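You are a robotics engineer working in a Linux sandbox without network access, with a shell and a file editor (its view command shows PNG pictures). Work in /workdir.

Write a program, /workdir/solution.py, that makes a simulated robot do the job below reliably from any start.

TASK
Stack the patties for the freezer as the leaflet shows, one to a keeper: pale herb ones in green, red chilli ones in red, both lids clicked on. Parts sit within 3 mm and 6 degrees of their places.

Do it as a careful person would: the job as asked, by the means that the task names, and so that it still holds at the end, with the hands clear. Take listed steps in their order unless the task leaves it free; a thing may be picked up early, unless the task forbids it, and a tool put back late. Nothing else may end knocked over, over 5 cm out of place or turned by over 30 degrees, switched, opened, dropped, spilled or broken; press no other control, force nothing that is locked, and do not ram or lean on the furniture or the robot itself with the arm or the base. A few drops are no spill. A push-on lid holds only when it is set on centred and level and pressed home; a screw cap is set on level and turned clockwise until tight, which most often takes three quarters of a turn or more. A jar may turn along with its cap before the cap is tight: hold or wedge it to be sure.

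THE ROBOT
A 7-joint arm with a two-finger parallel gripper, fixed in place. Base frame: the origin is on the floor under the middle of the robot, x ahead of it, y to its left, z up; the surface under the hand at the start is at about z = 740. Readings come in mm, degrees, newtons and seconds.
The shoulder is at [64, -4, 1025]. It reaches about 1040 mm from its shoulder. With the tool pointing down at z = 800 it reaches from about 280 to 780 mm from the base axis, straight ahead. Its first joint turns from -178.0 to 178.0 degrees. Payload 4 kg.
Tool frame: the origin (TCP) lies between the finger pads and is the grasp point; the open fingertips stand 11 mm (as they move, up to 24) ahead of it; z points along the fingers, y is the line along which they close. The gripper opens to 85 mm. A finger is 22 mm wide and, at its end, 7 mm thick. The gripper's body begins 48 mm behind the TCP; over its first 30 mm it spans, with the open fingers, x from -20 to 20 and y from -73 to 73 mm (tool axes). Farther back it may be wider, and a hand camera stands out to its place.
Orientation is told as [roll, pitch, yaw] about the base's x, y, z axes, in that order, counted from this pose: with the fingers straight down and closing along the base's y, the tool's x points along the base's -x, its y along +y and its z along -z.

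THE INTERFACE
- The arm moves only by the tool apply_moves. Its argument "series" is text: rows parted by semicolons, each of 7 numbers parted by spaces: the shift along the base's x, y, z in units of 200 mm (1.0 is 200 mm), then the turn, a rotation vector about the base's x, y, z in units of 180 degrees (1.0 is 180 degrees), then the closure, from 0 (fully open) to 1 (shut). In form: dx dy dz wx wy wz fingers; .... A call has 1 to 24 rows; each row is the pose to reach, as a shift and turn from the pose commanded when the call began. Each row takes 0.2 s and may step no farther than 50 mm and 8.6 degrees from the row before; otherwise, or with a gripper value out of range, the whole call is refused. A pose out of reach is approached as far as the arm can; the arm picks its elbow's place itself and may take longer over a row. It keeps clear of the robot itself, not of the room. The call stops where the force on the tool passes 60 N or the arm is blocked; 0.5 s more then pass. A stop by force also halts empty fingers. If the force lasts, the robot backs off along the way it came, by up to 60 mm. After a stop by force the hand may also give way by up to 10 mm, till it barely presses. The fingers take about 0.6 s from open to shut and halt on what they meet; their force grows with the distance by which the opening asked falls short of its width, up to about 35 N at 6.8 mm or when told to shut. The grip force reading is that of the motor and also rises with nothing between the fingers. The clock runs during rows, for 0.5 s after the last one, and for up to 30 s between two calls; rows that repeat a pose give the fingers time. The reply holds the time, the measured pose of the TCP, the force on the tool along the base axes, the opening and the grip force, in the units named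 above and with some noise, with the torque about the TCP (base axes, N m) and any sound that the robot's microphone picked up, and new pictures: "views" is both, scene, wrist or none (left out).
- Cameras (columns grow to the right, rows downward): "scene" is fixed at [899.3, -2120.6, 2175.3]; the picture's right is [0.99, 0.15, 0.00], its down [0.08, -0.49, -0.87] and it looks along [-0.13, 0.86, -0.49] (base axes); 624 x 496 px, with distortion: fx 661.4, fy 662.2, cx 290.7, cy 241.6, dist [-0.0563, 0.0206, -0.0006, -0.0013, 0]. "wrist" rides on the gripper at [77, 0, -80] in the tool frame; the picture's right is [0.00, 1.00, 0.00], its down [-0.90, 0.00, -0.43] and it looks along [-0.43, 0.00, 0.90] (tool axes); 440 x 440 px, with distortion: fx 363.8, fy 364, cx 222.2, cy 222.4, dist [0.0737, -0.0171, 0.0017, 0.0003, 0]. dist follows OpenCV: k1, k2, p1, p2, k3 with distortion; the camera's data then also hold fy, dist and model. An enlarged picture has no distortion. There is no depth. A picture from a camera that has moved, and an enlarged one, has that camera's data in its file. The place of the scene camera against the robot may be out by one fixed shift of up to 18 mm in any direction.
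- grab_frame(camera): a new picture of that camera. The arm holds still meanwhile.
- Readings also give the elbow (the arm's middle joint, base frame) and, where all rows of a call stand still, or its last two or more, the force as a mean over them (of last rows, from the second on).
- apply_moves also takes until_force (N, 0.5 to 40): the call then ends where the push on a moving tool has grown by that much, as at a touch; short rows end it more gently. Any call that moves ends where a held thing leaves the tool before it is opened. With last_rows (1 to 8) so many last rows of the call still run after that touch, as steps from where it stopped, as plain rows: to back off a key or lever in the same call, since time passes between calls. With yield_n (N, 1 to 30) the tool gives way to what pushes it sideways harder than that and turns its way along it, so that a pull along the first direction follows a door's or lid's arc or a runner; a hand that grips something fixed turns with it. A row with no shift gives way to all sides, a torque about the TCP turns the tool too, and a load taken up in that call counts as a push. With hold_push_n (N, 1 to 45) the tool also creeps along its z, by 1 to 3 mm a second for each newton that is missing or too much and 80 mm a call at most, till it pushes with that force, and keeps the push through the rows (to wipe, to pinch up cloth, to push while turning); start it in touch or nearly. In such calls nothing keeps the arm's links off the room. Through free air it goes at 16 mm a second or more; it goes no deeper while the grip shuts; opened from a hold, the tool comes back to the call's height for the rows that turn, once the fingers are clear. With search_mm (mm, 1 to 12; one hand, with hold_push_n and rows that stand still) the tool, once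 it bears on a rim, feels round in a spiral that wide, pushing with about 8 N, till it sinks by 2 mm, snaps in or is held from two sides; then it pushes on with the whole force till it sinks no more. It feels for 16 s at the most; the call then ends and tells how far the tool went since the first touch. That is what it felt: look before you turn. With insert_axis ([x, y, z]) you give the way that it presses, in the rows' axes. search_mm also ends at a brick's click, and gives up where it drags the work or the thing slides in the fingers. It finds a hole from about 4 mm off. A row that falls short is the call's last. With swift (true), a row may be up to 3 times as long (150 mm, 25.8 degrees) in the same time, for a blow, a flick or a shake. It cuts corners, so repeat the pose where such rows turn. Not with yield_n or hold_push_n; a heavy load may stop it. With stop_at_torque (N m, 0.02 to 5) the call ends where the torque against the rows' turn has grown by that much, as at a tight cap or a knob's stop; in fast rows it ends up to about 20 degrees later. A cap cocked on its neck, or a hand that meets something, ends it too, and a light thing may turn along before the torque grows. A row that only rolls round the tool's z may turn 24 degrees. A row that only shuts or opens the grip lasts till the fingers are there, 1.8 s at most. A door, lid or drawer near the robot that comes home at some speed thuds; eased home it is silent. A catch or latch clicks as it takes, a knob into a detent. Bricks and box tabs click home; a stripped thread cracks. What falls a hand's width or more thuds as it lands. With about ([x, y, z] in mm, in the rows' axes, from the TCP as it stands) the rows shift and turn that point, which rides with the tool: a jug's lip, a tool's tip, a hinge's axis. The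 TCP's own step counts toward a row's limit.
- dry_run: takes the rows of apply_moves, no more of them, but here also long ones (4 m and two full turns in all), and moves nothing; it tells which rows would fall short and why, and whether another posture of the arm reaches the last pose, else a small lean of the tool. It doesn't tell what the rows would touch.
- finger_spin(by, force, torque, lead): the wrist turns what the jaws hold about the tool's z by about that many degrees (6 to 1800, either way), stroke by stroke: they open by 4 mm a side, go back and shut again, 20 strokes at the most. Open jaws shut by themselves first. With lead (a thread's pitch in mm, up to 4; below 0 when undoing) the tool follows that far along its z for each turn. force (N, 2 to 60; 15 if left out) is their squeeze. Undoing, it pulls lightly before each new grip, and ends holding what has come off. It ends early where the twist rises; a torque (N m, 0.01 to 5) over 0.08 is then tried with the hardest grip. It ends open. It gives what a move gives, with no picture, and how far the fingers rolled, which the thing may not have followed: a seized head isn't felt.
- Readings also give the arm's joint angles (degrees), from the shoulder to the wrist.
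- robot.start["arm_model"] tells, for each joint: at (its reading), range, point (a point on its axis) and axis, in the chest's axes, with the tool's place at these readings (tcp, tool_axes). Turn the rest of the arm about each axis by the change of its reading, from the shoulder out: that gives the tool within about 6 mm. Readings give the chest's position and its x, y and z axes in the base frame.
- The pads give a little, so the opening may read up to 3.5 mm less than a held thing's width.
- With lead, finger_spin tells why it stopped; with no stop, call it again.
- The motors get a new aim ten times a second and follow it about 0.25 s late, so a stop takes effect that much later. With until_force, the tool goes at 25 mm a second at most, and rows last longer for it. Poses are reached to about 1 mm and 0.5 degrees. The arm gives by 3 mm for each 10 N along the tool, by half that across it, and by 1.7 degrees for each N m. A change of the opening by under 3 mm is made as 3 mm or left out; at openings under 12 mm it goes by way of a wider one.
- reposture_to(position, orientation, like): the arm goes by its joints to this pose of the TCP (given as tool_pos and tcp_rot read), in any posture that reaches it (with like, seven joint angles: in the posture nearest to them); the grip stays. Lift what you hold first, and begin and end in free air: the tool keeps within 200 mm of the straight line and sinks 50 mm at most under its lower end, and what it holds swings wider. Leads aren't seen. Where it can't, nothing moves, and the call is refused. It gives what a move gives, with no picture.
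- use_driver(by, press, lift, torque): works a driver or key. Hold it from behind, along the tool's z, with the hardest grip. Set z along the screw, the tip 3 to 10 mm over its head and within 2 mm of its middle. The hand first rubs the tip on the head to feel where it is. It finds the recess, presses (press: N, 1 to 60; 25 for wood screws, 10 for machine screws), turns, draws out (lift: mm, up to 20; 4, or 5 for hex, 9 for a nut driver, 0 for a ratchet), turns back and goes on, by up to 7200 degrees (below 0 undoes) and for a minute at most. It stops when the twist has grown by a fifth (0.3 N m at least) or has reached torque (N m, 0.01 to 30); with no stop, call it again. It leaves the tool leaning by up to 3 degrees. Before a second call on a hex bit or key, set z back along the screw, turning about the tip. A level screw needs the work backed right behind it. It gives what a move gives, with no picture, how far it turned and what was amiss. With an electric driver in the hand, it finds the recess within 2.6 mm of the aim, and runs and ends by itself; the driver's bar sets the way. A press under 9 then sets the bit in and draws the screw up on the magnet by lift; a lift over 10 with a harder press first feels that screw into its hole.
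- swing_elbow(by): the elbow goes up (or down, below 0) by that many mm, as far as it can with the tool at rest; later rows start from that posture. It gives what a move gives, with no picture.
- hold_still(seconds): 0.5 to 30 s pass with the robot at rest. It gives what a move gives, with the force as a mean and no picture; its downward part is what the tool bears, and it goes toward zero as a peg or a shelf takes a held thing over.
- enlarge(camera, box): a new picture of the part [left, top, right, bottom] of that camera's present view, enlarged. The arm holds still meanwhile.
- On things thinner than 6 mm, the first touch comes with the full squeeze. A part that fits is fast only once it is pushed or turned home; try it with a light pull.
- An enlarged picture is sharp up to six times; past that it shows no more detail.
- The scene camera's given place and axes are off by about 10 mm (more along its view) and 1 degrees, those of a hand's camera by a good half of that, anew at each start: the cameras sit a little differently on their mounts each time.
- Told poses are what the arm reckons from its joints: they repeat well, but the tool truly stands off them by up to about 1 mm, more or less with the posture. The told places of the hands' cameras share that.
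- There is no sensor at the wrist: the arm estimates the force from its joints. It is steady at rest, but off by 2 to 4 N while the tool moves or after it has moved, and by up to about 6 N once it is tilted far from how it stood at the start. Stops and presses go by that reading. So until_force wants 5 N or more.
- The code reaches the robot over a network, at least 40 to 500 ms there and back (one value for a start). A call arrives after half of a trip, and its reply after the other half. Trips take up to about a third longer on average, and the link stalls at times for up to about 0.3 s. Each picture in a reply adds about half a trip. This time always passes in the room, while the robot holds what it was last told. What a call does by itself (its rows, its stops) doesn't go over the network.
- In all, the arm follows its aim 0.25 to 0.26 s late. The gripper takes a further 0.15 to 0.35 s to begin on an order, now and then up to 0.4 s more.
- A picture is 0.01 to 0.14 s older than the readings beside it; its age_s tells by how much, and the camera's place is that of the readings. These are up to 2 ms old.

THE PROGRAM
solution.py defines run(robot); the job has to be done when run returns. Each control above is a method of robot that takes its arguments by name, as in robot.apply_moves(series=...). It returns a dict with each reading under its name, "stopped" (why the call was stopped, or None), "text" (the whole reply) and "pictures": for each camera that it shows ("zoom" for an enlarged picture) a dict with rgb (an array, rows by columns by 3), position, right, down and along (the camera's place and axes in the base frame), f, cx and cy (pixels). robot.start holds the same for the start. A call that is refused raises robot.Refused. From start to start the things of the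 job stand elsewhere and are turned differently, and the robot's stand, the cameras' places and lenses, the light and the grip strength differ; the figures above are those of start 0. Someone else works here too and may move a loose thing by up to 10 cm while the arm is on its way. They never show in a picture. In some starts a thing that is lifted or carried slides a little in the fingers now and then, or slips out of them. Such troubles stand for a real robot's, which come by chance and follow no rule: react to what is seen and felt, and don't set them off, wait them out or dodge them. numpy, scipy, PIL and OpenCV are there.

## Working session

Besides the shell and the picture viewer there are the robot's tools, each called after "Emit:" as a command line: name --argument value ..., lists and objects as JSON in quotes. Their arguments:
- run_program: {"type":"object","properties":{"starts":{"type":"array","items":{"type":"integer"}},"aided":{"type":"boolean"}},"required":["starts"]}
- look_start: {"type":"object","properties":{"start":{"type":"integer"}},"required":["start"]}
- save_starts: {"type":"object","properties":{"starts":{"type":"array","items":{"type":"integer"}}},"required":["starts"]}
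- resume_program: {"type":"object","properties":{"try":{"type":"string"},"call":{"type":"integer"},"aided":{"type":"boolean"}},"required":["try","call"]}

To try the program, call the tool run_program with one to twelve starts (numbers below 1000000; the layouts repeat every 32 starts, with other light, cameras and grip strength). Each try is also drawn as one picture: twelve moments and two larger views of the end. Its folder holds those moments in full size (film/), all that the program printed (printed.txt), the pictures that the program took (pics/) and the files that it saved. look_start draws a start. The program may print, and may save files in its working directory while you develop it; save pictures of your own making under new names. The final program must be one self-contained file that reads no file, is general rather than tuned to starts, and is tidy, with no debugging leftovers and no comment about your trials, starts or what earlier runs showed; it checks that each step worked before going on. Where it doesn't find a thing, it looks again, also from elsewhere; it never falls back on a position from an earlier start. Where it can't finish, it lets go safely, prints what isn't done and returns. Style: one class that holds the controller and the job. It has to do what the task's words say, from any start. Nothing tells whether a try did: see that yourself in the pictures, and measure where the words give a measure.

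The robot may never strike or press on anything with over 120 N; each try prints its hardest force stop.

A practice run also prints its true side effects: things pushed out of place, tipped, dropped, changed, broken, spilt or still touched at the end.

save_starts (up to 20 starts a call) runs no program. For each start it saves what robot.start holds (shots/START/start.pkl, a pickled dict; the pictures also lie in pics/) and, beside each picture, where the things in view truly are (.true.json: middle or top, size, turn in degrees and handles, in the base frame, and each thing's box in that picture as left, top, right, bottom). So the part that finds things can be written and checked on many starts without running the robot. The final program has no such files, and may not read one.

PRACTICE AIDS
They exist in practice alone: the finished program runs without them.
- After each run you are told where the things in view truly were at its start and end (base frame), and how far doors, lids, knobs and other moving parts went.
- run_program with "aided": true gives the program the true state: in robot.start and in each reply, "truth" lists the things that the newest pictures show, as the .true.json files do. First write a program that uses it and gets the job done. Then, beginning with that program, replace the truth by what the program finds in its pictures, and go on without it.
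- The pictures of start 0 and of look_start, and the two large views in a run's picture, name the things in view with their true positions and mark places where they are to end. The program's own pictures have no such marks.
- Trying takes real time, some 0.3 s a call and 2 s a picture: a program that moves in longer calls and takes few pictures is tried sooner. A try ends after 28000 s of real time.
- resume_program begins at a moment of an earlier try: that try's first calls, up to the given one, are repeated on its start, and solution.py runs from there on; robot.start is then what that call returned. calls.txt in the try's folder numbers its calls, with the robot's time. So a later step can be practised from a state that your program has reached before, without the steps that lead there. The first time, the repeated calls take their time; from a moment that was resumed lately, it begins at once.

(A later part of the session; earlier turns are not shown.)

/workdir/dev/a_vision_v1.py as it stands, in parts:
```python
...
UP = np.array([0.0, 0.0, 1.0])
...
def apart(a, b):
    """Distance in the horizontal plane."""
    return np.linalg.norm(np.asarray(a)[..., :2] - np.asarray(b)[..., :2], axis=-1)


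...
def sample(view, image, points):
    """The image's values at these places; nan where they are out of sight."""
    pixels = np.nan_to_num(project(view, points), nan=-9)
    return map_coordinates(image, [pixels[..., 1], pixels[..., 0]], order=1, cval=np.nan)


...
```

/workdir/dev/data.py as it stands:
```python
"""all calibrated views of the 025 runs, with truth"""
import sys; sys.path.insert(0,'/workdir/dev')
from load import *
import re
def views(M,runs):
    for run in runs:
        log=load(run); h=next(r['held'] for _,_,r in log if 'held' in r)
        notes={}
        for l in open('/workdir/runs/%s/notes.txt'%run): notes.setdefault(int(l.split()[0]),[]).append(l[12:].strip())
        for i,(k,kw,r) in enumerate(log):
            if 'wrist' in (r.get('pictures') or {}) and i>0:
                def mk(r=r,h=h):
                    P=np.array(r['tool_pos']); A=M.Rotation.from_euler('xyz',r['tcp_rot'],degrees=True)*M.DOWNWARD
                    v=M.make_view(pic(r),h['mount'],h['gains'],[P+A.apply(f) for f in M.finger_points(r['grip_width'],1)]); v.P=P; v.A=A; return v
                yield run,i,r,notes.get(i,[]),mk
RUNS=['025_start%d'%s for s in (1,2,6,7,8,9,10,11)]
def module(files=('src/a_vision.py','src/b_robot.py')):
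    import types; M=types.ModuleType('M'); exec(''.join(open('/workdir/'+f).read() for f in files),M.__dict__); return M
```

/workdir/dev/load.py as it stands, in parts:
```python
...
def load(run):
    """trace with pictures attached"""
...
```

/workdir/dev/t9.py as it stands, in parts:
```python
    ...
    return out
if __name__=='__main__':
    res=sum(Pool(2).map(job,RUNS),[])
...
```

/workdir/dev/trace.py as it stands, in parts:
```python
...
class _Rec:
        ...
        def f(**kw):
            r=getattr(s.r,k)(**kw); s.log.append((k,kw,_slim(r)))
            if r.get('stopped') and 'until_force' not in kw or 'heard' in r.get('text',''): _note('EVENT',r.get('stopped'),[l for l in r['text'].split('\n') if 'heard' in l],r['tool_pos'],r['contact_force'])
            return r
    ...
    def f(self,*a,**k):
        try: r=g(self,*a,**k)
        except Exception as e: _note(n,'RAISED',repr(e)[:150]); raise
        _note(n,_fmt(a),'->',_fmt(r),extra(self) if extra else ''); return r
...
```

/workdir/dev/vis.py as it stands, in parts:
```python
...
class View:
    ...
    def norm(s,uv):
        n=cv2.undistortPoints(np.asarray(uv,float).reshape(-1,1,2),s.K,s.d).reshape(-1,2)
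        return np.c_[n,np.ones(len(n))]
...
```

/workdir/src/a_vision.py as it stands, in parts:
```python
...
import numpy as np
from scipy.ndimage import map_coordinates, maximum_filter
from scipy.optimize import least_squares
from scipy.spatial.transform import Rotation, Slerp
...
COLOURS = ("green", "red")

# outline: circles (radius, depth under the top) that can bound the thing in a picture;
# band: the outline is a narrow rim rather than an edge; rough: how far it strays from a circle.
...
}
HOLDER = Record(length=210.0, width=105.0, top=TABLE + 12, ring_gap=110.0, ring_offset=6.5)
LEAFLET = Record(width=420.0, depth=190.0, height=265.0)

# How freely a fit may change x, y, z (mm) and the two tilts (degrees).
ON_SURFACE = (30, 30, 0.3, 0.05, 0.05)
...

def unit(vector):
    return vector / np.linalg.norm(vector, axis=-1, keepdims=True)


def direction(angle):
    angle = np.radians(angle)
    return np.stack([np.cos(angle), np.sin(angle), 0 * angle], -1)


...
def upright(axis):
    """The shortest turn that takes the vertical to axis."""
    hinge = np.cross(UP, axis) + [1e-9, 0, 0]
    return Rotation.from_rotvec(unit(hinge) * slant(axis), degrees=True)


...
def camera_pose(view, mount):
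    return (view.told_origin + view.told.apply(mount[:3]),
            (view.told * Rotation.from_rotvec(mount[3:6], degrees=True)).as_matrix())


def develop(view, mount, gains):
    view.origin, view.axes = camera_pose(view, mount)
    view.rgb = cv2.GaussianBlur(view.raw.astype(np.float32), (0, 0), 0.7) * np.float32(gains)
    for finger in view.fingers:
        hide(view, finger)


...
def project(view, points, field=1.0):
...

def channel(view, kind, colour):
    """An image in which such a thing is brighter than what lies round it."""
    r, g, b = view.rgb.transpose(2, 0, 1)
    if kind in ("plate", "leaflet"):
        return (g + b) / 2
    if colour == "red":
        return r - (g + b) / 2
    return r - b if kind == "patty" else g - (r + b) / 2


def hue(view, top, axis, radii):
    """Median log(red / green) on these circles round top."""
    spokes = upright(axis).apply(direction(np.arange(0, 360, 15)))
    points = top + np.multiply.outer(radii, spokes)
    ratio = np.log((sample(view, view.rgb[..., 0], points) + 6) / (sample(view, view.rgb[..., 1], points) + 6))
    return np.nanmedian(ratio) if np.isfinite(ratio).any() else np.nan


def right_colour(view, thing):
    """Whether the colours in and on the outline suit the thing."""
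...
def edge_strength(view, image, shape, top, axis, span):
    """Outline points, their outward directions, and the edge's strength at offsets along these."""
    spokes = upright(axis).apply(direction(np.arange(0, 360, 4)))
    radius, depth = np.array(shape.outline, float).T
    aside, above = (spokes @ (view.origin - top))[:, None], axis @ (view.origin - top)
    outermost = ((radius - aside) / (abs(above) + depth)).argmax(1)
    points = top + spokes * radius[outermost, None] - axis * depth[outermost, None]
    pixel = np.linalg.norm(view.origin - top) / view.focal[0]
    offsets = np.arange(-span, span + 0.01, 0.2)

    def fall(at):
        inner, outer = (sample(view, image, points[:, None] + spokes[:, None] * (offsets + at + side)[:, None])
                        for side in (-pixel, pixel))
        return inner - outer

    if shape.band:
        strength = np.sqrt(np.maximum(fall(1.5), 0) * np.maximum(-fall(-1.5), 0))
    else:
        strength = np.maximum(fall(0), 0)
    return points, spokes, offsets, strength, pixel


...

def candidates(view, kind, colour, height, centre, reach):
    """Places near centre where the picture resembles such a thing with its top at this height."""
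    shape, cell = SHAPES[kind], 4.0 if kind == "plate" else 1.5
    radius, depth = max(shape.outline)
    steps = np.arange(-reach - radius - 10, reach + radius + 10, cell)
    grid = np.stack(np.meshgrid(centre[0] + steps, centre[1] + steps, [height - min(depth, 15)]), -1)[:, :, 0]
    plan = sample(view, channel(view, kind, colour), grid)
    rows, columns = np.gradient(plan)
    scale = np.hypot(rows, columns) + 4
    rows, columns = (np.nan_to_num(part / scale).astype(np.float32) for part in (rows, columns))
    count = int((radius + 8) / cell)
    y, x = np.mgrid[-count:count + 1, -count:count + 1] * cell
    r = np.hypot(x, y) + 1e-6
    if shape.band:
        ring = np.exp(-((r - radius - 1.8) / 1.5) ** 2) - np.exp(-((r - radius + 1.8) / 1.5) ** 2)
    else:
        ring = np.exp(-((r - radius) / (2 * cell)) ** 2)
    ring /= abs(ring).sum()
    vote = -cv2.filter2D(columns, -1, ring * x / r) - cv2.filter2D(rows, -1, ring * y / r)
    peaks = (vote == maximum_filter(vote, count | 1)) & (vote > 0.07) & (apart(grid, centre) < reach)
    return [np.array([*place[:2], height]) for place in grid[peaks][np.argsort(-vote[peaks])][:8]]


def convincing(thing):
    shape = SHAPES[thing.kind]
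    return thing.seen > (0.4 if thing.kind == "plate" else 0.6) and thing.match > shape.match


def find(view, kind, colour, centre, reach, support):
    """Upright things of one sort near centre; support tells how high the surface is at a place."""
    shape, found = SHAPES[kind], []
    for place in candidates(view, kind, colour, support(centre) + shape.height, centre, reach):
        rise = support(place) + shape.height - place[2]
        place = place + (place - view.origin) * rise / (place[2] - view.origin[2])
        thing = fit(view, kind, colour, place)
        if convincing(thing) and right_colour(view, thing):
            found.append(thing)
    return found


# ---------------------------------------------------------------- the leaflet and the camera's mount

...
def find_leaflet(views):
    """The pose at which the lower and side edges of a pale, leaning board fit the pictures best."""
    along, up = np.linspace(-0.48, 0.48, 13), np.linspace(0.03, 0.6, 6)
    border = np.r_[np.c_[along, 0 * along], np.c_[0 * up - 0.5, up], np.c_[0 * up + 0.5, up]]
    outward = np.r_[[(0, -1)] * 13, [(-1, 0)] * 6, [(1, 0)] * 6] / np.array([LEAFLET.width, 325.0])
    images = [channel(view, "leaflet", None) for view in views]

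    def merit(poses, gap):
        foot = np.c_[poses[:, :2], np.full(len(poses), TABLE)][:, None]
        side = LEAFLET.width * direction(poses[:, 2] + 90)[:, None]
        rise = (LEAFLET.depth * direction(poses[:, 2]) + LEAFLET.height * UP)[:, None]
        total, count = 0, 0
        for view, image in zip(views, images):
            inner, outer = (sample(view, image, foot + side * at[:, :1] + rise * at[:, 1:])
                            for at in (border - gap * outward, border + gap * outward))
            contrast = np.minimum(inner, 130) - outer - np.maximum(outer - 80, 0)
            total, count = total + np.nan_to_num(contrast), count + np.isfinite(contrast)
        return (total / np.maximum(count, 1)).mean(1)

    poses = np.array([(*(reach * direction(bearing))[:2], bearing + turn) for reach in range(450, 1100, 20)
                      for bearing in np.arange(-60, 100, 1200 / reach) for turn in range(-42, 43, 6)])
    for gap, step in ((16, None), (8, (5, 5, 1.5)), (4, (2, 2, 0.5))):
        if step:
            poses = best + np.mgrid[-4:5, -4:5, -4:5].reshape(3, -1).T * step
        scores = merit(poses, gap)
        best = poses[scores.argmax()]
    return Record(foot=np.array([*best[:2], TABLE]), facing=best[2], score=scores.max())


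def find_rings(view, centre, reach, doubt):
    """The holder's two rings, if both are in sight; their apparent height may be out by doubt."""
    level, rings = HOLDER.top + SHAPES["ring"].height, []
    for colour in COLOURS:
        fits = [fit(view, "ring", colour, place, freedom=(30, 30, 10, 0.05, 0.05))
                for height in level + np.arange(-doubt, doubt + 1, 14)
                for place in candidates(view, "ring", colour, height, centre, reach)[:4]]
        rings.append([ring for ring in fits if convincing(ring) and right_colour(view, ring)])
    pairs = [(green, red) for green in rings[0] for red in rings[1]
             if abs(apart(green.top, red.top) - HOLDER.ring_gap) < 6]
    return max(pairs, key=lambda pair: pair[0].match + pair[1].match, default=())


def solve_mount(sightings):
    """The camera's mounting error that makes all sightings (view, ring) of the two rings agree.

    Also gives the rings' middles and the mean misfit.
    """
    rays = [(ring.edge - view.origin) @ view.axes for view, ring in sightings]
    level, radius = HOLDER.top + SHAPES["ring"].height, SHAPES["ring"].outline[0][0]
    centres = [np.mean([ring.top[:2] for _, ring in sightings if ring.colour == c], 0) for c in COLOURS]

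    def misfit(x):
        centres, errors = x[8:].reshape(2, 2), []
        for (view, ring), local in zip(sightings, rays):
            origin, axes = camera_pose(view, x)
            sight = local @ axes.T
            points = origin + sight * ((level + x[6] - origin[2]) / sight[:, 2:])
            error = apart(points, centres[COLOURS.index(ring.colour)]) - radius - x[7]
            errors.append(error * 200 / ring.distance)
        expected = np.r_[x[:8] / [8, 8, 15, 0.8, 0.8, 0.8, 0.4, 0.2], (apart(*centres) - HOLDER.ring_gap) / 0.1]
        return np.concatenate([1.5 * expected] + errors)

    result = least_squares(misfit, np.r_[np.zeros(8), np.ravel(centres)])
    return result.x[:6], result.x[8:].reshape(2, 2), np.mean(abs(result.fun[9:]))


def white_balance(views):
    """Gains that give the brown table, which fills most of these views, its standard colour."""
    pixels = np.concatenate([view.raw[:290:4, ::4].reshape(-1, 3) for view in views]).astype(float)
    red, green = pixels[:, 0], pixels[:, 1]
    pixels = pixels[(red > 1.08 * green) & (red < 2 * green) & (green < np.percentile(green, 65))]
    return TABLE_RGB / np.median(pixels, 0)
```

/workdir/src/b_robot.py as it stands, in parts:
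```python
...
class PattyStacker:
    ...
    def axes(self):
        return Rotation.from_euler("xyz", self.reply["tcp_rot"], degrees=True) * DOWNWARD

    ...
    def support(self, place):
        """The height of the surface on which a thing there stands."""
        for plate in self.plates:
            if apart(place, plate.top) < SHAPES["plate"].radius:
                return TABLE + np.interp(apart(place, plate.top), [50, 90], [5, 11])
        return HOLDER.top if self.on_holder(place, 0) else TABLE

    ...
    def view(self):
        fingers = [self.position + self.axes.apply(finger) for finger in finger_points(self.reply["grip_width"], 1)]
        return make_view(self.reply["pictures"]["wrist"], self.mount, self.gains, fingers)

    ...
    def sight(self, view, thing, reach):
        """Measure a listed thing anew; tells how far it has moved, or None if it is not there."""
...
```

```bash
cd /workdir/dev && cat > t11.py <<'E'
from data import *
import warnings; warnings.simplefilter('ignore')
M=module(('dev/a_vision_v1.py','dev/b_robot_v1.py')); globals().update({k:v for k,v in M.__dict__.items() if not k.startswith('__')})
acc={}
g=np.mgrid[-16:16.1:1,-16:16.1:1].reshape(2,-1).T; g=np.c_[g,0*g[:,0]][np.hypot(*g.T)<16]
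for run,i,r,notes,mk in views(M,RUNS):
    if r.get('held') or not r.get('truth') or i%2 or r['grip_width']<38: continue
    v=mk(); G=v.rgb[...,1]; hp=abs(cv2.GaussianBlur(G,(0,0),0.5)-cv2.GaussianBlur(G,(0,0),2.0))/(G+10)
    H=np.log((v.rgb[...,0]+6)/(G+6)); B=np.log((G+6)/(v.rgb[...,2]+6))
    T=r['truth']
    for t in T:
        if t['name'] in ('leaflet','keeper holder'): continue
        c=np.array(t['centre']); top=c+UP*t['size'][2]/2
        if any(o is not t and apart(o['centre'],c)<20 and o['centre'][2]>c[2]-2 and 'holder' not in o['name'] and not('patty' in t['name'] and abs(o['centre'][2]-c[2])<3) for o in T): continue
        d=np.linalg.norm(top-v.origin)
        if 'plate' in t['name']: top=top+[60,0,-6]
        p=top+g
        if np.isnan(sample(v,G,p)).any() or (v.origin-top)[2]/d<0.85: continue
        key=t['name']+(' stack' if c[2]>766 else '')+(' far' if d>300 else '')
        acc.setdefault(key,[]).append([np.median(sample(v,x,p)) for x in (H,B,v.rgb[...,0],hp*100)])
    for _ in range(1):
        p=v.origin*[1,1,0]+[0,0,740]+g
        if np.isfinite(sample(v,G,p)).all() and all(apart(t['centre'],p[0])>max(t['size'][:2])*.6+30 for t in T): acc.setdefault('table',[]).append([np.median(sample(v,x,p)) for x in (H,B,v.rgb[...,0],hp*100)])
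for k in sorted(acc):
    a=np.array(acc[k]); print('%-24s%4d'%(k,len(a)),' | '.join('%s %s'%(n,np.percentile(a[:,j],[0,3,50,97,100]).round(2 if j!=2 else 0).tolist()) for j,n in enumerate(['r/g','g/b','r','tex'])))
import pickle; s=pickle.load(open('/workdir/shots/0/start.pkl','rb')); print([j['range'] for j in s['arm_model']['joints']] if 'joints' in s['arm_model'] else s['arm_model'])
E
python3 t11.py | sed 's/, / /g'
```

```text
chilli patty              38 r/g [0.63 0.66 0.77 0.91 0.95] | g/b [0.29 0.31 0.41 0.56 0.58] | r [105.0 119.0 178.0 218.0 220.0] | tex [3.35 3.55 5.28 6.17 6.49]
chilli patty far          28 r/g [0.57 0.59 0.75 0.82 0.83] | g/b [0.28 0.28 0.43 0.56 0.56] | r [181.0 182.0 218.0 259.0 266.0] | tex [2.59 2.61 4.22 6.06 6.23]
chilli patty stack        31 r/g [0.59 0.6 0.73 0.8 0.81] | g/b [0.25 0.26 0.37 0.45 0.49] | r [158.0 168.0 193.0 222.0 238.0] | tex [4.13 4.26 5.27 6.73 6.82]
chilli patty stack far    10 r/g [0.67 0.68 0.74 0.77 0.77] | g/b [0.32 0.33 0.39 0.41 0.41] | r [175.0 177.0 187.0 228.0 236.0] | tex [5.26 5.34 5.69 7.44 7.7]
green keeper              40 r/g [-0.44 -0.41 -0.35 -0.21 -0.21] | g/b [0.27 0.28 0.42 0.52 0.56] | r [19.0 20.0 56.0 94.0 105.0] | tex [0.42 0.47 0.98 1.64 1.66]
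green keeper far          27 r/g [-0.58 -0.57 -0.24 -0.16 -0.16] | g/b [0.23 0.24 0.3 0.64 0.64] | r [49.0 58.0 88.0 121.0 124.0] | tex [nan nan nan nan nan]
green keeper stack        26 r/g [-0.56 -0.56 -0.3 -0.2 -0.2] | g/b [0.29 0.29 0.37 0.72 0.72] | r [8.0 8.0 66.0 85.0 90.0] | tex [0.7 0.7 1.14 2.78 2.8]
green keeper stack far     1 r/g [-0.3 -0.3 -0.3 -0.3 -0.3] | g/b [0.34 0.34 0.34 0.34 0.34] | r [90.0 90.0 90.0 90.0 90.0] | tex [1.08 1.08 1.08 1.08 1.08]
green lid                 15 r/g [-0.45 -0.43 -0.36 -0.26 -0.24] | g/b [0.33 0.35 0.43 0.51 0.52] | r [89.0 90.0 98.0 129.0 137.0] | tex [0.58 0.62 1.15 1.43 1.43]
green lid far             35 r/g [-0.61 -0.59 -0.36 0.47 0.79] | g/b [0.17 0.36 0.47 0.76 0.77] | r [4.0 4.0 103.0 148.0 164.0] | tex [1.1 1.15 2.25 3.68 4.16]
green lid stack            4 r/g [-0.38 -0.38 -0.33 -0.32 -0.32] | g/b [0.4 0.4 0.41 0.46 0.47] | r [106.0 107.0 116.0 133.0 135.0] | tex [0.72 0.72 0.82 0.91 0.92]
green lid stack far        3 r/g [-0.46 -0.46 -0.44 -0.39 -0.39] | g/b [0.43 0.43 0.52 0.55 0.55] | r [87.0 88.0 96.0 116.0 117.0] | tex [1.43 1.45 1.69 1.7 1.7]
herb patty                28 r/g [0.26 0.27 0.33 0.4 0.44] | g/b [0.3 0.3 0.36 0.43 0.47] | r [134.0 174.0 220.0 265.0 266.0] | tex [1.86 2.05 2.88 3.44 3.74]
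herb patty far            40 r/g [0.25 0.25 0.3 0.35 0.38] | g/b [0.28 0.28 0.34 0.39 0.42] | r [219.0 219.0 251.0 287.0 296.0] | tex [nan nan nan nan nan]
herb patty stack          26 r/g [0.28 0.28 0.35 0.4 0.4] | g/b [0.28 0.28 0.37 0.43 0.43] | r [148.0 154.0 219.0 259.0 260.0] | tex [nan nan nan nan nan]
herb patty stack far      10 r/g [0.32 0.32 0.33 0.34 0.34] | g/b [0.34 0.34 0.35 0.36 0.37] | r [199.0 202.0 226.0 232.0 232.0] | tex [3.57 3.6 3.85 4.28 4.37]
patty plate               16 r/g [-0.0 -0.0 0.06 0.26 0.38] | g/b [0.04 0.05 0.16 0.32 0.37] | r [140.0 143.0 251.0 302.0 322.0] | tex [0.11 0.11 0.33 2.01 2.97]
patty plate far           50 r/g [-0.04 -0.04 0.01 0.07 0.3] | g/b [-0.01 0.01 0.07 0.19 0.3] | r [235.0 238.0 273.0 317.0 334.0] | tex [nan nan nan nan nan]
red keeper                24 r/g [0.48 0.48 0.66 0.82 0.85] | g/b [0.07 0.07 0.1 0.14 0.16] | r [54.0 61.0 97.0 141.0 161.0] | tex [nan nan nan nan nan]
red keeper far            24 r/g [0.39 0.39 0.52 1.1 1.13] | g/b [0.05 0.06 0.08 0.23 0.25] | r [105.0 109.0 140.0 173.0 180.0] | tex [0.67 0.7 1.15 1.72 1.93]
red keeper stack          17 r/g [0.49 0.5 0.59 1.02 1.26] | g/b [0.08 0.08 0.09 0.13 0.14] | r [38.0 62.0 114.0 138.0 139.0] | tex [0.7 0.78 1.53 3.45 4.79]
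red keeper stack far       3 r/g [0.68 0.68 0.76 0.77 0.77] | g/b [0.11 0.11 0.12 0.13 0.13] | r [100.0 100.0 105.0 109.0 110.0] | tex [1.55 1.56 1.73 1.77 1.78]
red lid                   17 r/g [0.56 0.57 0.8 0.88 0.91] | g/b [0.09 0.09 0.16 0.19 0.19] | r [145.0 147.0 185.0 212.0 215.0] | tex [nan nan nan nan nan]
red lid far               17 r/g [-0.51 -0.51 0.59 0.71 0.72] | g/b [0.09 0.1 0.15 0.72 0.73] | r [15.0 15.0 206.0 223.0 224.0] | tex [nan nan nan nan nan]
red lid stack              6 r/g [0.67 0.67 0.7 0.94 0.96] | g/b [0.11 0.11 0.12 0.24 0.25] | r [167.0 168.0 201.0 217.0 218.0] | tex [1.38 1.38 1.62 2.03 2.06]
red lid stack far          4 r/g [0.61 0.61 0.74 0.96 0.96] | g/b [0.09 0.09 0.14 0.22 0.22] | r [180.0 182.0 207.0 231.0 233.0] | tex [1.68 1.74 2.41 2.93 2.97]
table                     50 r/g [0.01 0.02 0.2 0.25 0.27] | g/b [0.03 0.05 0.21 0.26 0.3] | r [67.0 68.0 103.0 250.0 273.0] | tex [0.34 0.43 1.06 2.02 3.63]
{'at': [43.1 26.29 -1.76 78.72 0.76 74.91 135.21] 'range': [[-175.0 175.0] [-126.0 126.0] [-175.0 175.0] [2.0 145.0] [-175.0 175.0] [-117.0 117.0] [-175.0 175.0]] 'point': [[60.0 0.0 -128.4] [63.7 -3.9 0.0] [136.1 55.1 188.6] [199.6 123.3 377.3] [337.8 269.9 323.4] [410.1 342.3 296.0] [410.1 342.6 128.6]] 'axis': [[0.0 0.0 1.0] [-0.6833 0.7301 0.0] [-0.3234 -0.3027 -0.8965] [-0.7031 0.711 0.0136] [-0.6843 -0.6817 0.2589] [-0.7056 0.7086 0.0007] [-0.0005 -0.0015 1.0]] 'slides': [False False False False False False False] 'tcp': [410.2 342.9 -13.5] 'tool_axes': [[-1.0 -0.0015 -0.0005] [-0.0015 1.0 0.0015] [0.0005 0.0015 -1.0]]}
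```

```bash
cd /workdir && python3 - <<'E'
s=open('src/a_vision.py').read()
s=s.replace("from scipy.ndimage import map_coordinates, maximum_filter\n","from scipy.ndimage import gaussian_filter1d, map_coordinates, maximum_filter, maximum_filter1d, uniform_filter1d\n")
a=s.index("# outline: circles"); b=s.index("HOLDER = Record")
s=s[:a]+'''
def solid(radius, height, edges, blocks=(), hollow=(0, 0), rough=0.3, match=0.75):
    """A round shape. blocks: its cylinders (radius, from depth, to depth), less the hollow (radius, depth);
    edges: the circles (radius, depth) that show in a picture; rough: how far they stray from circles;
    match: the share of them that a picture has to bear out.
    """
    return Record(radius=radius, height=height, edges=edges, blocks=blocks, hollow=hollow, rough=rough, match=match)


SHAPES = {
    "ring": solid(30.5, 6, [(30.5, 0), (27.3, 0), (30.5, 6), (27.3, 6)], [(30.5, 0, 6)], (27.3, 9)),
    "rim": solid(30, 0, [(30, 0), (27, 0.6)]),
    "keeper": solid(30, 36, [(30, 0), (27, 0.6), (30, 29.7), (26.5, 36)], [(30, 0, 29.7), (26.5, 29.7, 36)], (27, 26.5)),
    "lid": solid(30, 24, [(9, 0), (11, 2), (30, 14.5), (30, 17.5), (26.5, 24)],
                 [(11, 2, 14.5), (30, 14.5, 17.5), (26.5, 17.5, 24)], match=0.65),
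    "patty": solid(25.5, 19, [(23, 2), (24.6, 7), (24.6, 12), (23, 17)], [(23, 2, 17), (24.6, 7, 12)], rough=1.0),
    "plate": solid(95, 13, [(95, 0)], rough=1.2),
}
'''+s[b:]
a=s.index("# How freely a fit"); b=s.index("def unit(")
s=s[:a]+'''# How far a fit may shift (mm) and turn (degrees) a thing along and about x, y and z.
ON_SURFACE = (8, 8, 0, 0, 0, 0)
ANY_POSE = (8, 8, 8, 12, 12, 12)


'''+s[b:]
a=s.index("def hue("); b=s.index("def candidates(")
s=s[:a]+'''def tinted(rgb, kind, colour):
    """Which of these pixels have the colour of such a thing."""
    r, g, b = np.log(np.moveaxis(rgb, -1, 0) + 6)
    meaty = g - b > 0.27 * (r - g) + 0.04
    if kind == "patty":
        return meaty & (r > 4.3) & (r - g > 0.53) if colour == "red" else meaty & (r > 4.85) & (abs(r - g - 0.36) < 0.17)
    return r - g < -0.08 if colour == "green" else ~meaty & (r - g > 0.33)


def colours_at(view, points):
    """The colours at these places; nan where they are out of sight."""
    pixels = np.nan_to_num(project(view, points), nan=-9).astype(np.float32)
    return cv2.remap(view.rgb, pixels, None, cv2.INTER_LINEAR, borderValue=(np.nan,) * 3)


def tint_share(view, kind, colour, top, axis=UP):
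    """How much of what shows of a thing in this pose has the thing's colour."""
    shape = SHAPES[kind]
    depth, radii = {"ring": (0, [28.9]), "rim": (0, [28.5]), "lid": (16, [8, 16, 24])}.get(kind, (shape.height / 2, [6, 12, 18]))
    spokes = upright(axis).apply(direction(np.arange(0, 360, 15)))
    colours = colours_at(view, top - depth * axis + np.multiply.outer(radii, spokes))
    return tinted(colours, kind, colour).sum() / max(np.isfinite(colours[..., 0]).sum(), 1)


# ---------------------------------------------------------------- fitting shapes to pictures

def contour(kind, top, axis, eye):
    """Points on those edges of a thing that show from eye, and the directions across them."""
    shape, frame = SHAPES[kind], upright(axis)
    eye = frame.inv().apply(eye - top)
    points, tangents = [], []
    for radius, depth in shape.edges:
        angles = np.linspace(0, 360, int(min(2.4 * radius, 90)), endpoint=False)
        points.append(radius * direction(angles) - depth * UP)
        tangents.append(direction(angles + 90))
    for radius, start, end in shape.blocks:
        for side in (-1, 1) if np.hypot(*eye[:2]) > radius else ():
            angle = np.degrees(np.arctan2(eye[1], eye[0]) + side * np.arccos(radius / np.hypot(*eye[:2])))
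            depths = np.arange(start + 3, end - 3, 4.0)
            points.append(radius * direction(angle) - np.outer(depths, UP))
            tangents.append(np.tile(UP, (len(depths), 1)))
    points, tangents = np.concatenate(points), np.concatenate(tangents)
    rays = unit(eye - points)
    behind = -30 if kind == "patty" else 1  # a patty is rounded: only its silhouette shows
    along = points[:, None] + rays[:, None] * np.arange(behind, 60, 1.5)[:, None]
    r, depth = np.hypot(along[..., 0], along[..., 1]), -along[..., 2]
    filled = np.zeros(r.shape, bool)
    for radius, start, end in shape.blocks:
        filled |= (r < radius - 0.05) & (start < depth) & (depth < end)
    shown = ~(filled & ((r > shape.hollow[0] + 0.05) | (depth > shape.hollow[1]))).any(1)
    across = unit(np.cross(tangents, rays))
    across *= np.sign((across * (points + shape.height / 2 * UP)).sum(1, keepdims=True))
    return top + frame.apply(points[shown]), frame.apply(across[shown])


def edge_table(view, kind, colour, points, across, offsets):
    """How much of an edge there is at these offsets across each point: from 0 to 1, or nan if out of sight."""
    pixel = np.linalg.norm(view.origin - points.mean(0)) / view.focal[0] / (offsets[1] - offsets[0])
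    colours = colours_at(view, points[:, None] + across[:, None] * offsets[:, None])
    step, around = max(round(pixel), 1), 2 * int(2.5 * pixel + 1) + 1
    change = np.roll(colours, step, 1) - np.roll(colours, -step, 1)
    if kind in ("patty", "plate"):
        change = np.maximum(change @ contrast(kind, colour), 0)
    else:
        change = np.linalg.norm(change, axis=2)
    change[:, :step] = change[:, -step:] = 0
    peak = maximum_filter1d(np.nan_to_num(change), around, axis=1)
    sharpness = 1 - uniform_filter1d(np.nan_to_num(change), 2 * around + 1, axis=1) / (peak + 0.01)
    return (change / (peak + (8 if kind == "patty" else 3))) ** 2 * np.clip(2.5 * sharpness, 0, 1)


def fit(views, kind, colour, top, axis=UP, freedom=ON_SURFACE, frame=np.eye(3), rounds=5):
    """The pose near the given one in which a thing's edges lie best on the edges in the pictures.

    freedom counts along the columns of frame. Of the result, seen is the share of the thing's edges
    that is in sight, and match the share of these that the pictures bear out.
    """
    rough, chance = SHAPES[kind].rough, np.random.default_rng(0)
    freedom, moved = np.array(freedom) + 1e-6, np.zeros(6)
    for scale in 0.5 ** np.arange(rounds):
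        contours = [contour(kind, top, axis, view.origin) for view in views]
        points, across = (np.concatenate(part) for part in zip(*contours))
        slopes = np.c_[across @ frame, np.radians(np.cross(points - top, across) @ frame)]
        moves = chance.uniform(-1, 1, (1200, 6)) * np.clip(scale * np.array([6, 6, 6, 12, 12, 12]), scale * freedom, freedom)
        moves[0] = 0
        shifts = moves @ slopes.T
        span = 2.5 * shifts.std()
        offsets = np.linspace(-span - 3, span + 3, 81)
        spacing = offsets[1] - offsets[0]
        table = np.concatenate([edge_table(view, kind, colour, *edges, offsets) for view, edges in zip(views, contours)])
        merit = gaussian_filter1d(np.nan_to_num(table, nan=0.15), max(0.1 * span, 0.5 * rough) / spacing, axis=1)
        scores = merit[np.arange(len(merit)), np.rint(shifts / spacing + 40).astype(int).clip(0, 80)].mean(1)
        ranking = np.argsort(0.02 * (((moved + moves) / freedom) ** 2).sum(1) - scores)
        move = moves[ranking[:1 if scale > 0.3 else 6]].mean(0)
        moved += move
        top, axis = top + frame @ move[:3], Rotation.from_rotvec(frame @ move[3:], degrees=True).apply(axis)
    distance = np.linalg.norm(views[0].origin - top)
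    near = np.where(abs(offsets - (slopes @ move)[:, None]) < rough + 0.5 * distance / views[0].focal[0], table, 0)
    seen, borne_out = np.isfinite(near).all(1), near.max(1) > 0.35
    return Record(kind=kind, colour=colour, top=top, axis=axis, distance=distance, score=scores[ranking[0]],
                  seen=seen.mean(), match=borne_out.sum() / max(seen.sum(), 1),
                  edge=(points + across * offsets[near.argmax(1), None])[borne_out], model=points[borne_out] - top)


'''+s[b:]
a=s.index("def channel("); b=s.index("def tinted(")
s=s[:a]+'''def contrast(kind, colour):
    """Weights for red, green and blue that make such a thing brighter than what lies round it."""
    if kind in ("plate", "leaflet"):
        return np.float32([0, 0.5, 0.5])
    if colour == "red":
        return np.float32([1, -0.5, -0.5])
    return np.float32([1, 0, -1] if kind == "patty" else [-0.5, 1, -0.5])


'''+s[b:]
s=s.replace("channel(view, kind, colour), grid)","view.rgb @ contrast(kind, colour), grid)").replace('channel(view, "leaflet", None)','view.rgb @ contrast("leaflet", None)')
s=s.replace('''    radius, depth = max(shape.outline)
''','''    hollow = kind in ("ring", "rim", "keeper")
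    radius, depth = (28.6, 0) if hollow else max(shape.edges)
''').replace("[height - min(depth, 15)]","[height - depth]").replace("    if shape.band:\n        ring = np.exp","    if hollow:\n        ring = np.exp")
a=s.index("def convincing("); b=s.index("# ---------------------------------------------------------------- the leaflet")
s=s[:a]+'''def convincing(thing):
    return thing.seen > (0.4 if thing.kind == "plate" else 0.6) and thing.match > SHAPES[thing.kind].match


def find(view, kind, colour, centre, reach, support):
    """Upright things of one sort near centre; support tells how high the surface is at a place."""
    shape, found = SHAPES[kind], []
    for place in candidates(view, kind, colour, support(centre) + shape.height, centre, reach):
        rise = support(place) + shape.height - place[2]
        place = place + (place - view.origin) * rise / (place[2] - view.origin[2])
        if kind == "plate" or tint_share(view, kind, colour, place) > 0.6:
            found.append(fit([view], kind, colour, place))
    return [thing for thing in found if convincing(thing)]


'''+s[b:]
s=s.replace('''        fits = [fit(view, "ring", colour, place, freedom=(30, 30, 10, 0.05, 0.05))
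''','''        fits = [fit([view], "ring", colour, place, freedom=(8, 8, 10, 0, 0, 0))
''').replace("if convincing(ring) and right_colour(view, ring)])","if convincing(ring) and tint_share(view, \"ring\", colour, ring.top) > 0.5])")
s=s.replace('''    level, radius = HOLDER.top + SHAPES["ring"].height, SHAPES["ring"].outline[0][0]
''','''    level = HOLDER.top + SHAPES["ring"].height
''').replace('''            points = origin + sight * ((level + x[6] - origin[2]) / sight[:, 2:])
            error = apart(points, centres[COLOURS.index(ring.colour)]) - radius - x[7]
''','''            points = origin + sight * ((level + x[6] + ring.model[:, 2:] - origin[2]) / sight[:, 2:])
            error = apart(points, centres[COLOURS.index(ring.colour)]) - apart(ring.model, UP) - x[7]
''')
open('src/a_vision.py','w').write(s)
E
cd dev && cat > t12.py <<'E'
# ring profile: where are the edges really
from data import *
import warnings; warnings.simplefilter('ignore')
M=module(); globals().update({k:v for k,v in M.__dict__.items() if not k.startswith('__')})
res={}
for run in RUNS:
    log=load(run); h=next(r['held'] for _,_,r in log if 'held' in r); S=[]
    for _,i,r,notes,mk in views(M,[run]):
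        if i>18: break
        v=mk(); c=(h['stacks']['green']+h['stacks']['red'])/2
        S+=[(v,g) for g in find_rings(v,c,150,14)]
    for v,g in S:
        if g.distance<330:
            s=g.edge-v.origin; p=v.origin+s*((758+g.model[:,2:]-v.origin[2])/s[:,2:]); rr=apart(p,h['stacks'][g.colour]); key=np.c_[apart(g.model,UP),g.model[:,2]].round(0)
            for k in set(map(tuple,key)): res.setdefault(k,[]).append(np.median(rr[(key==k).all(1)]))
    m,c,mis=solve_mount(S); print(run,len(S),np.round([g.match for _,g in S],2).min(),m.round(2),h['mount'].round(2),round(mis,2))
for k in res: print(k,len(res[k]),np.mean(res[k]).round(2),np.std(res[k]).round(2))
E
python3 t12.py | sed 's/np.float64//g'
```

```text
025_start1 20 0.83 [-7.78 -3.28 20.28  0.28  0.39  0.37] [-5.61 -3.21 18.56  0.18  0.2  -0.77] 0.37
025_start2 12 0.83 [-3.73  1.43  5.24  0.19  0.48  0.57] [-3.57  1.17  5.03  0.1   0.45  0.61] 0.3
025_start6 12 0.84 [-2.8  -0.66 -3.12  0.2  -0.16 -0.23] [-3.24  0.14 -3.95  0.31 -0.08 -0.15] 0.32
025_start7 12 0.85 [ 1.73  5.5  -7.5   0.15  0.18  0.02] [ 0.28  7.02 -8.63  0.39  0.45  0.16] 0.34
025_start8 12 0.86 [-4.98  0.99  7.62 -0.13  0.09  0.73] [-2.57 -1.03  8.72 -0.53 -0.4   0.65] 0.33
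025_start9 12 0.85 [ 13.71 -39.84 210.68  -2.34   2.09  -0.34] [-7.65  4.5  -6.46  0.36 -0.3  -0.18] 3.41
025_start10 12 0.84 [-0.02 -1.25 -4.4   0.1   0.02  0.54] [-1.49  0.18 -5.25  0.32  0.3   0.73] 0.28
025_start11 12 0.85 [-3.07  1.44  1.97  0.75 -0.45 -0.  ] [-1.58  0.83  2.19  0.6  -0.72 -0.2 ] 0.31
((31.0), (-6.0)) 53 34.78 18.78
((30.0), (-6.0)) 67 32.41 11.05
((30.0), (-0.0)) 72 34.55 20.33
((27.0), (-6.0)) 72 31.06 22.15
((31.0), (-0.0)) 72 34.36 19.53
((27.0), (-0.0)) 72 30.55 20.34
((28.0), (0.0)) 1 27.12 0.0
((28.0), (-6.0)) 1 27.02 0.0
```

```bash
cd /workdir && python3 - <<'E'
s=open('src/a_vision.py').read()
s=s.replace('''        rings.append([ring for ring in fits if convincing(ring) and tint_share(view, "ring", colour, ring.top) > 0.5])
''','''        rings.append([ring for ring in fits if convincing(ring)
                      and tint_share(view, "ring", colour, ring.top) - tint_share(view, "keeper", colour, ring.top) > 0.5])
''')
open('src/a_vision.py','w').write(s)
E
cd dev && cat > t12.py <<'E'
from data import *
import warnings; warnings.simplefilter('ignore')
from multiprocessing import Pool
M=module(); globals().update({k:v for k,v in M.__dict__.items() if not k.startswith('__')})
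def job(run):
    res={}
    log=load(run); h=next(r['held'] for _,_,r in log if 'held' in r); S=[]; G=[]; last=None; fresh=None
    for _,i,r,notes,mk in views(M,[run]):
        if i<=18:
            v=mk(); develop(v,np.zeros(6),h['gains']); c=(h['stacks']['green']+h['stacks']['red'])/2
            S+=[(v,g) for g in find_rings(v,c,150,14)]
        for n in notes:
            m=re.match(r'sight \(<>,<(\w+) (keeper) (\[.*?\]).*?,(25)\) -> \d',n)
            if m: fresh=(m[2],m[1],np.array(eval(m[3])))
        if 'held' in r and fresh: G.append((last(),fresh)); fresh=None
        last=mk
    m,c,mis=solve_mount(S)
    for v,g in S:
        if g.distance<330:
            o,ax=camera_pose(v,m); s=(g.edge-v.origin)@v.axes@ax.T; p=o+s*((758+g.model[:,2:]-o[2])/s[:,2:]); rr=apart(p,c[COLOURS.index(g.colour)]); key=np.c_[apart(g.model,UP)+.01,g.model[:,2]-.01].round(0)
            for k in set(map(tuple,key)): res.setdefault(k,[]).append(np.median(rr[(key==k).all(1)]))
    txt='%s %d mis %.2f'%(run,len(S),mis)
    for mount in (h['mount'],m):
        e=[]
        for v,(kind,col,top) in G:
            develop(v,mount,h['gains']); f=fit([v],kind,col,top,freedom=(4,4,4,0,0,0)); e.append([v.A.inv().apply(f.top-v.P)[1],f.top[2]-776])
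        txt+='  %s y,z %s'%(mount.round(1),np.median(e,0).round(2))
    return txt,res
if __name__=='__main__':
    out=Pool(2).map(job,RUNS); res={}
    for t,r in out:
        print(t)
        for k in r: res.setdefault(k,[]).extend(r[k])
    for k in res: print(k,len(res[k]),np.mean(res[k]).round(2),np.std(res[k]).round(2))
E
OMP_NUM_THREADS=1 python3 t12.py | sed 's/np.float64//g'
```

```text
025_start1 20 mis 0.38  [-5.6 -3.2 18.6  0.2  0.2 -0.8] y,z [0.39 0.3 ]  [-7.6 -3.5 20.4  0.2  0.4  0.3] y,z [-1.83 -1.36]
025_start2 12 mis 0.34  [-3.6  1.2  5.   0.1  0.5  0.6] y,z [0.2  0.66]  [-3.9  1.2  4.8  0.2  0.5  0.6] y,z [-0.07  0.67]
025_start6 12 mis 0.32  [-3.2  0.1 -4.   0.3 -0.1 -0.2] y,z [0.34 1.21]  [-3.  -0.6 -3.2  0.2 -0.1 -0.2] y,z [0.56 0.37]
025_start7 12 mis 0.34  [ 0.3  7.  -8.6  0.4  0.4  0.2] y,z [-0.56  1.48]  [ 1.7  5.4 -7.4  0.1  0.2  0. ] y,z [0.31 0.14]
025_start8 12 mis 0.32  [-2.6 -1.   8.7 -0.5 -0.4  0.7] y,z [ 1.05 -0.42]  [-4.7  1.   8.  -0.1  0.   0.7] y,z [-0.24  0.49]
025_start9 12 mis 0.30  [-7.7  4.5 -6.5  0.4 -0.3 -0.2] y,z [0.16 1.33]  [-7.5  3.4 -5.6  0.2 -0.3 -0.2] y,z [0.2  0.31]
025_start10 12 mis 0.29  [-1.5  0.2 -5.2  0.3  0.3  0.7] y,z [-0.97  1.47]  [ 0.1 -1.  -4.6  0.1 -0.   0.5] y,z [0.06 0.67]
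025_start11 12 mis 0.35  [-1.6  0.8  2.2  0.6 -0.7 -0.2] y,z [-0.01  0.46]  [-3.3  1.7  1.4  0.7 -0.4 -0. ] y,z [-1.16  1.31]
((31.0), (-6.0)) 55 31.06 0.28
((30.0), (-6.0)) 56 31.0 0.26
((30.0), (-0.0)) 70 30.91 0.59
((27.0), (-6.0)) 72 27.12 0.27
((31.0), (-0.0)) 72 30.98 0.37
((27.0), (-0.0)) 72 27.05 0.26
((28.0), (-6.0)) 1 26.97 0.0
((28.0), (0.0)) 1 25.97 0.0
```

```bash
cd /workdir && python3 - <<'E'
s=open('src/a_vision.py').read()
s=s.replace('solid(30.5, 6, [(30.5, 0), (27.3, 0), (30.5, 6), (27.3, 6)], [(30.5, 0, 6)], (27.3, 9))','solid(31, 6, [(31, 0), (27, 0), (31, 6), (27, 6)], [(31, 0, 6)], (27, 9))')
s=s.replace("np.ravel(centres)])\n","np.ravel(centres)], loss=\"soft_l1\", f_scale=0.3)\n")
s=s.replace("[1.5 * expected]","[0.5 * expected]")
open('src/a_vision.py','w').write(s)
E
cd dev; OMP_NUM_THREADS=1 python3 t12.py | sed 's/np.float64//g'; grep -E "calibrate|survey" ../runs/025_start1/notes.txt | cut -c1-150
```

```text
025_start1 20 mis 0.32  [-5.6 -3.2 18.6  0.2  0.2 -0.8] y,z [0.39 0.3 ]  [-7.8 -3.8 21.6  0.2  0.4  0.4] y,z [-2.17 -2.57]
025_start2 12 mis 0.26  [-3.6  1.2  5.   0.1  0.5  0.6] y,z [0.2  0.66]  [-3.8  1.4  5.   0.2  0.5  0.6] y,z [0.03 0.64]
025_start6 12 mis 0.22  [-3.2  0.1 -4.   0.3 -0.1 -0.2] y,z [0.34 1.21]  [-2.8 -0.5 -3.7  0.2 -0.2 -0.2] y,z [0.59 0.93]
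025_start7 12 mis 0.20  [ 0.3  7.  -8.6  0.4  0.4  0.2] y,z [-0.56  1.48]  [ 1.8  5.1 -7.   0.1  0.1  0.1] y,z [ 0.28 -0.33]
025_start8 12 mis 0.25  [-2.6 -1.   8.7 -0.5 -0.4  0.7] y,z [ 1.05 -0.42]  [-4.6  1.1  7.  -0.1 -0.   0.8] y,z [-0.22  1.47]
025_start9 12 mis 0.23  [-7.7  4.5 -6.5  0.4 -0.3 -0.2] y,z [0.16 1.33]  [-7.4  3.4 -5.4  0.2 -0.4 -0.2] y,z [0.2  0.19]
025_start10 12 mis 0.23  [-1.5  0.2 -5.2  0.3  0.3  0.7] y,z [-0.97  1.47]  [ 0.1 -0.6 -5.3  0.2 -0.   0.5] y,z [0.06 1.42]
025_start11 12 mis 0.24  [-1.6  0.8  2.2  0.6 -0.7 -0.2] y,z [-0.01  0.46]  [-3.3  1.9  1.4  0.8 -0.4  0. ] y,z [-1.25  1.32]
((31.0), (-6.0)) 71 31.12 0.21
((31.0), (0.0)) 71 30.98 0.26
((27.0), (0.0)) 71 26.84 0.3
((27.0), (-6.0)) 71 27.05 0.34
((27.0), (-1.0)) 1 26.9 0.0
((27.0), (-7.0)) 1 27.23 0.0
((31.0), (-1.0)) 1 31.02 0.0
((31.0), (-7.0)) 1 30.67 0.0
  18 t   69 calibrate ([531.7, 294.1, 752.0],((<>,<green ring [488.9, 326.3, 774.3] tilt0 m1.00 s1.00>),(<>,<red ring [577.0, 260.3, 774.4] tilt0 m1.0
  18 t   69 survey () -> None <None plate [397.1, 543.6, 753.1] tilt0 m1.00 s1.00> <None plate [760.0, 142.5, 753.1] tilt0 m1.00 s1.00> <red keeper [5
```

```bash
cd /workdir/dev && cat > t13.py <<'E'
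from data import *
import warnings; warnings.simplefilter('ignore')
M=module(); globals().update({k:v for k,v in M.__dict__.items() if not k.startswith('__')})
for run in sys.argv[1:]:
    log=load(run); h=next(r['held'] for _,_,r in log if 'held' in r); S=[]
    for _,i,r,notes,mk in views(M,[run]):
        if i>18: break
        v=mk(); v.i=i; v.age=r['pictures']['wrist']['age_s']; develop(v,np.zeros(6),h['gains']); c=(h['stacks']['green']+h['stacks']['red'])/2
        S+=[(v,g) for g in find_rings(v,c,150,14)]
    m,c,mis=solve_mount(S); print(m.round(2),c.round(1))
    for v,g in S[::2]:
        develop(v,m,h['gains']); f=[fit([v],'ring',col,np.r_[c[k],758],freedom=(3,3,6,0,0,0)) for k,col in enumerate(COLOURS)]
        print(v.i,v.age,'%.0f'%g.distance,project(v,f[0].top).round(),[(x.top-np.r_[c[k],758]).round(1).tolist() for k,x in enumerate(f)],v.P)
E
python3 t13.py 025_start1 025_start11; grep -c . ../runs/025_start1/calls.txt;  grep -E "calibrate" ../runs/025_start1/notes.txt | rev | cut -c1-150 | rev
```

```text
[-7.8  -3.77 21.58  0.22  0.4   0.45] [[490.  333.6]
 [577.2 267.6]]
6 0.12 486 [281. 161.] [[0.2, 0.2, -6.1], [0.2, -0.5, -2.0]] [ 342.3  282.7 1120.5]
9 0.109 473 [182. 341.] [[0.3, -0.3, -3.6], [0.4, -0.7, -3.8]] [ 586.1  327.9 1119.9]
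11 0.108 296 [281. 259.] [[-0.7, -0.1, -1.7], [-0.3, -0.2, -3.9]] [548.7 338.6 952.8]
12 0.112 215 [136. 214.] [[-0.5, 0.2, -3.1], [0.0, 0.2, -1.9]] [520.3 287.  888.6]
13 0.116 280 [119. 123.] [[-0.7, -0.0, -3.2], [-0.5, 0.1, -2.4]] [578.6 290.5 953. ]
14 0.113 219 [134. 177.] [[0.4, -0.1, -2.2], [0.4, -0.5, -1.5]] [495.2 246.8 884.9]
15 0.107 299 [281. 260.] [[-0.1, 0.3, -1.4], [0.2, 0.2, -3.9]] [551.5 336.8 962.2]
16 0.101 225 [135. 212.] [[-0.8, 0.3, -3.0], [-0.3, 0.2, -1.9]] [524.5 285.3 897.6]
17 0.119 289 [118. 119.] [[-0.6, -0.1, -3.5], [-0.3, 0.0, -2.4]] [581.3 288.6 961.8]
18 0.115 230 [135. 181.] [[0.6, -0.2, -2.7], [0.6, -0.7, -2.0]] [497.6 245.9 895. ]
[-3.33  1.92  1.39  0.8  -0.42  0.04] [[531.2 348. ]
 [609.8 270.9]]
6 0.031 510 [292. 134.] [[-0.4, -0.3, -1.3], [-0.2, 0.0, 2.6]] [ 342.7  283.2 1119.4]
9 0.045 480 [180. 302.] [[0.4, -0.1, -2.2], [0.2, -0.2, -2.3]] [ 593.9  315.3 1119.9]
11 0.044 304 [270. 259.] [[0.1, -0.1, 0.9], [-0.1, -0.0, -0.3]] [587.8 345.6 952.7]
12 0.048 231 [132. 206.] [[0.2, 0.2, 1.2], [0.1, 0.4, 1.6]] [559.8 295.4 888.4]
13 0.043 295 [129. 116.] [[0.1, -0.2, 1.2], [-0.1, -0.1, 0.5]] [617.8 296.  952.6]
14 0.052 240 [136. 168.] [[0.2, -0.2, 1.2], [-0.1, -0.1, 1.4]] [533.  255.7 885.6]
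292bash: rev: command not found
bash: rev: command not found
```

```bash
cd /workdir && python3 - <<'E'
s=open('src/a_vision.py').read()
a=s.index("def solve_mount("); b=s.index("def white_balance(")
s=s[:a]+'''def solve_mount(sightings, gains):
    """The camera's mounting error that makes all sightings (view, ring) of the two rings agree.

    Also gives the rings' middles and the mean misfit.
    """
    def misfit(x):
        centres, errors = x[7:].reshape(2, 2), []
        for (view, ring), ray in zip(sightings, rays):
            origin, axes = camera_pose(view, x)
            ray = axes @ ray
            place = origin + ray * (RING_TOP + x[6] - origin[2]) / ray[2]
            errors.append((place[:2] - centres[COLOURS.index(ring.colour)]) * 1000 / ring.distance)
        return np.concatenate([x[:7] / [8, 8, 15, 0.6, 0.6, 0.6, 0.4], [(apart(*centres) - HOLDER.ring_gap) / 0.1]] + errors)

    for _ in range(2):
        rays = [(ring.top - ring.eye) @ ring.eye_axes for view, ring in sightings]
        centres = [np.mean([ring.top[:2] for _, ring in sightings if ring.colour == c], 0) for c in COLOURS]
        result = least_squares(misfit, np.r_[np.zeros(7), np.ravel(centres)], loss="soft_l1")
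        mount, centres = result.x[:6], np.c_[result.x[7:].reshape(2, 2), [RING_TOP] * 2]
        for view, _ in sightings:
            develop(view, mount, gains)
        sightings = [(view, fit([view], "ring", ring.colour, centres[COLOURS.index(ring.colour)], freedom=(4, 4, 0, 0, 0, 0)))
                     for view, ring in sightings]
    return mount, centres, np.mean(abs(result.fun[8:]))


'''+s[b:]
s=s.replace("rays = [(ring.top - ring.eye) @ ring.eye_axes for view, ring in sightings]","rays = [ring.ray for _, ring in sightings]")
s=s.replace('''seen=seen.mean(), match=borne_out.sum() / max(seen.sum(), 1),
                  edge=(points + across * offsets[near.argmax(1), None])[borne_out], model=points[borne_out] - top)''','''seen=seen.mean(), match=borne_out.sum() / max(seen.sum(), 1), ray=(top - views[0].origin) @ views[0].axes)''')
s=s.replace("LEAFLET = Record(","RING_TOP = HOLDER.top + SHAPES[\"ring\"].height\nLEAFLET = Record(")
s=s.replace('''    level, rings = HOLDER.top + SHAPES["ring"].height, []
''','''    rings = []
''').replace("for height in level + np.arange","for height in RING_TOP + np.arange")
open('src/a_vision.py','w').write(s)
t=open('dev/t12.py').read()
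a=t.index("    for v,g in S:"); b=t.index("    txt=")
t=(t[:a]+t[b:]).replace("solve_mount(S)","solve_mount(S,h['gains'])").replace("for mount in (h['mount'],m)","for mount in (m,)")
open('dev/t12.py','w').write(t)
E
cd dev; OMP_NUM_THREADS=1 python3 t12.py | sed 's/np.float64//g'
```

```text
025_start1 20 mis 1.15  [-7.4 -2.4 19.2  0.4  0.3  0.4] y,z [-1.89 -0.04]
025_start2 12 mis 0.57  [-3.6  1.4  4.7  0.2  0.5  0.5] y,z [0.19 0.91]
025_start6 12 mis 0.31  [-3.  -0.8 -3.3  0.2 -0.2 -0.1] y,z [0.46 0.47]
025_start7 12 mis 0.32  [ 1.9  5.2 -7.3  0.1  0.1  0.1] y,z [ 0.33 -0.  ]
025_start8 12 mis 0.62  [-4.6  0.7  7.9 -0.2 -0.   0.8] y,z [-0.18  0.57]
025_start9 12 mis 0.45  [-7.5  3.6 -5.9  0.2 -0.4 -0.2] y,z [0.21 0.68]
025_start10 12 mis 0.51  [ 0.1 -0.9 -4.8  0.1 -0.   0.5] y,z [0.11 0.89]
025_start11 12 mis 0.49  [-2.9  1.4  2.   0.7 -0.5  0. ] y,z [-0.97  0.57]
```

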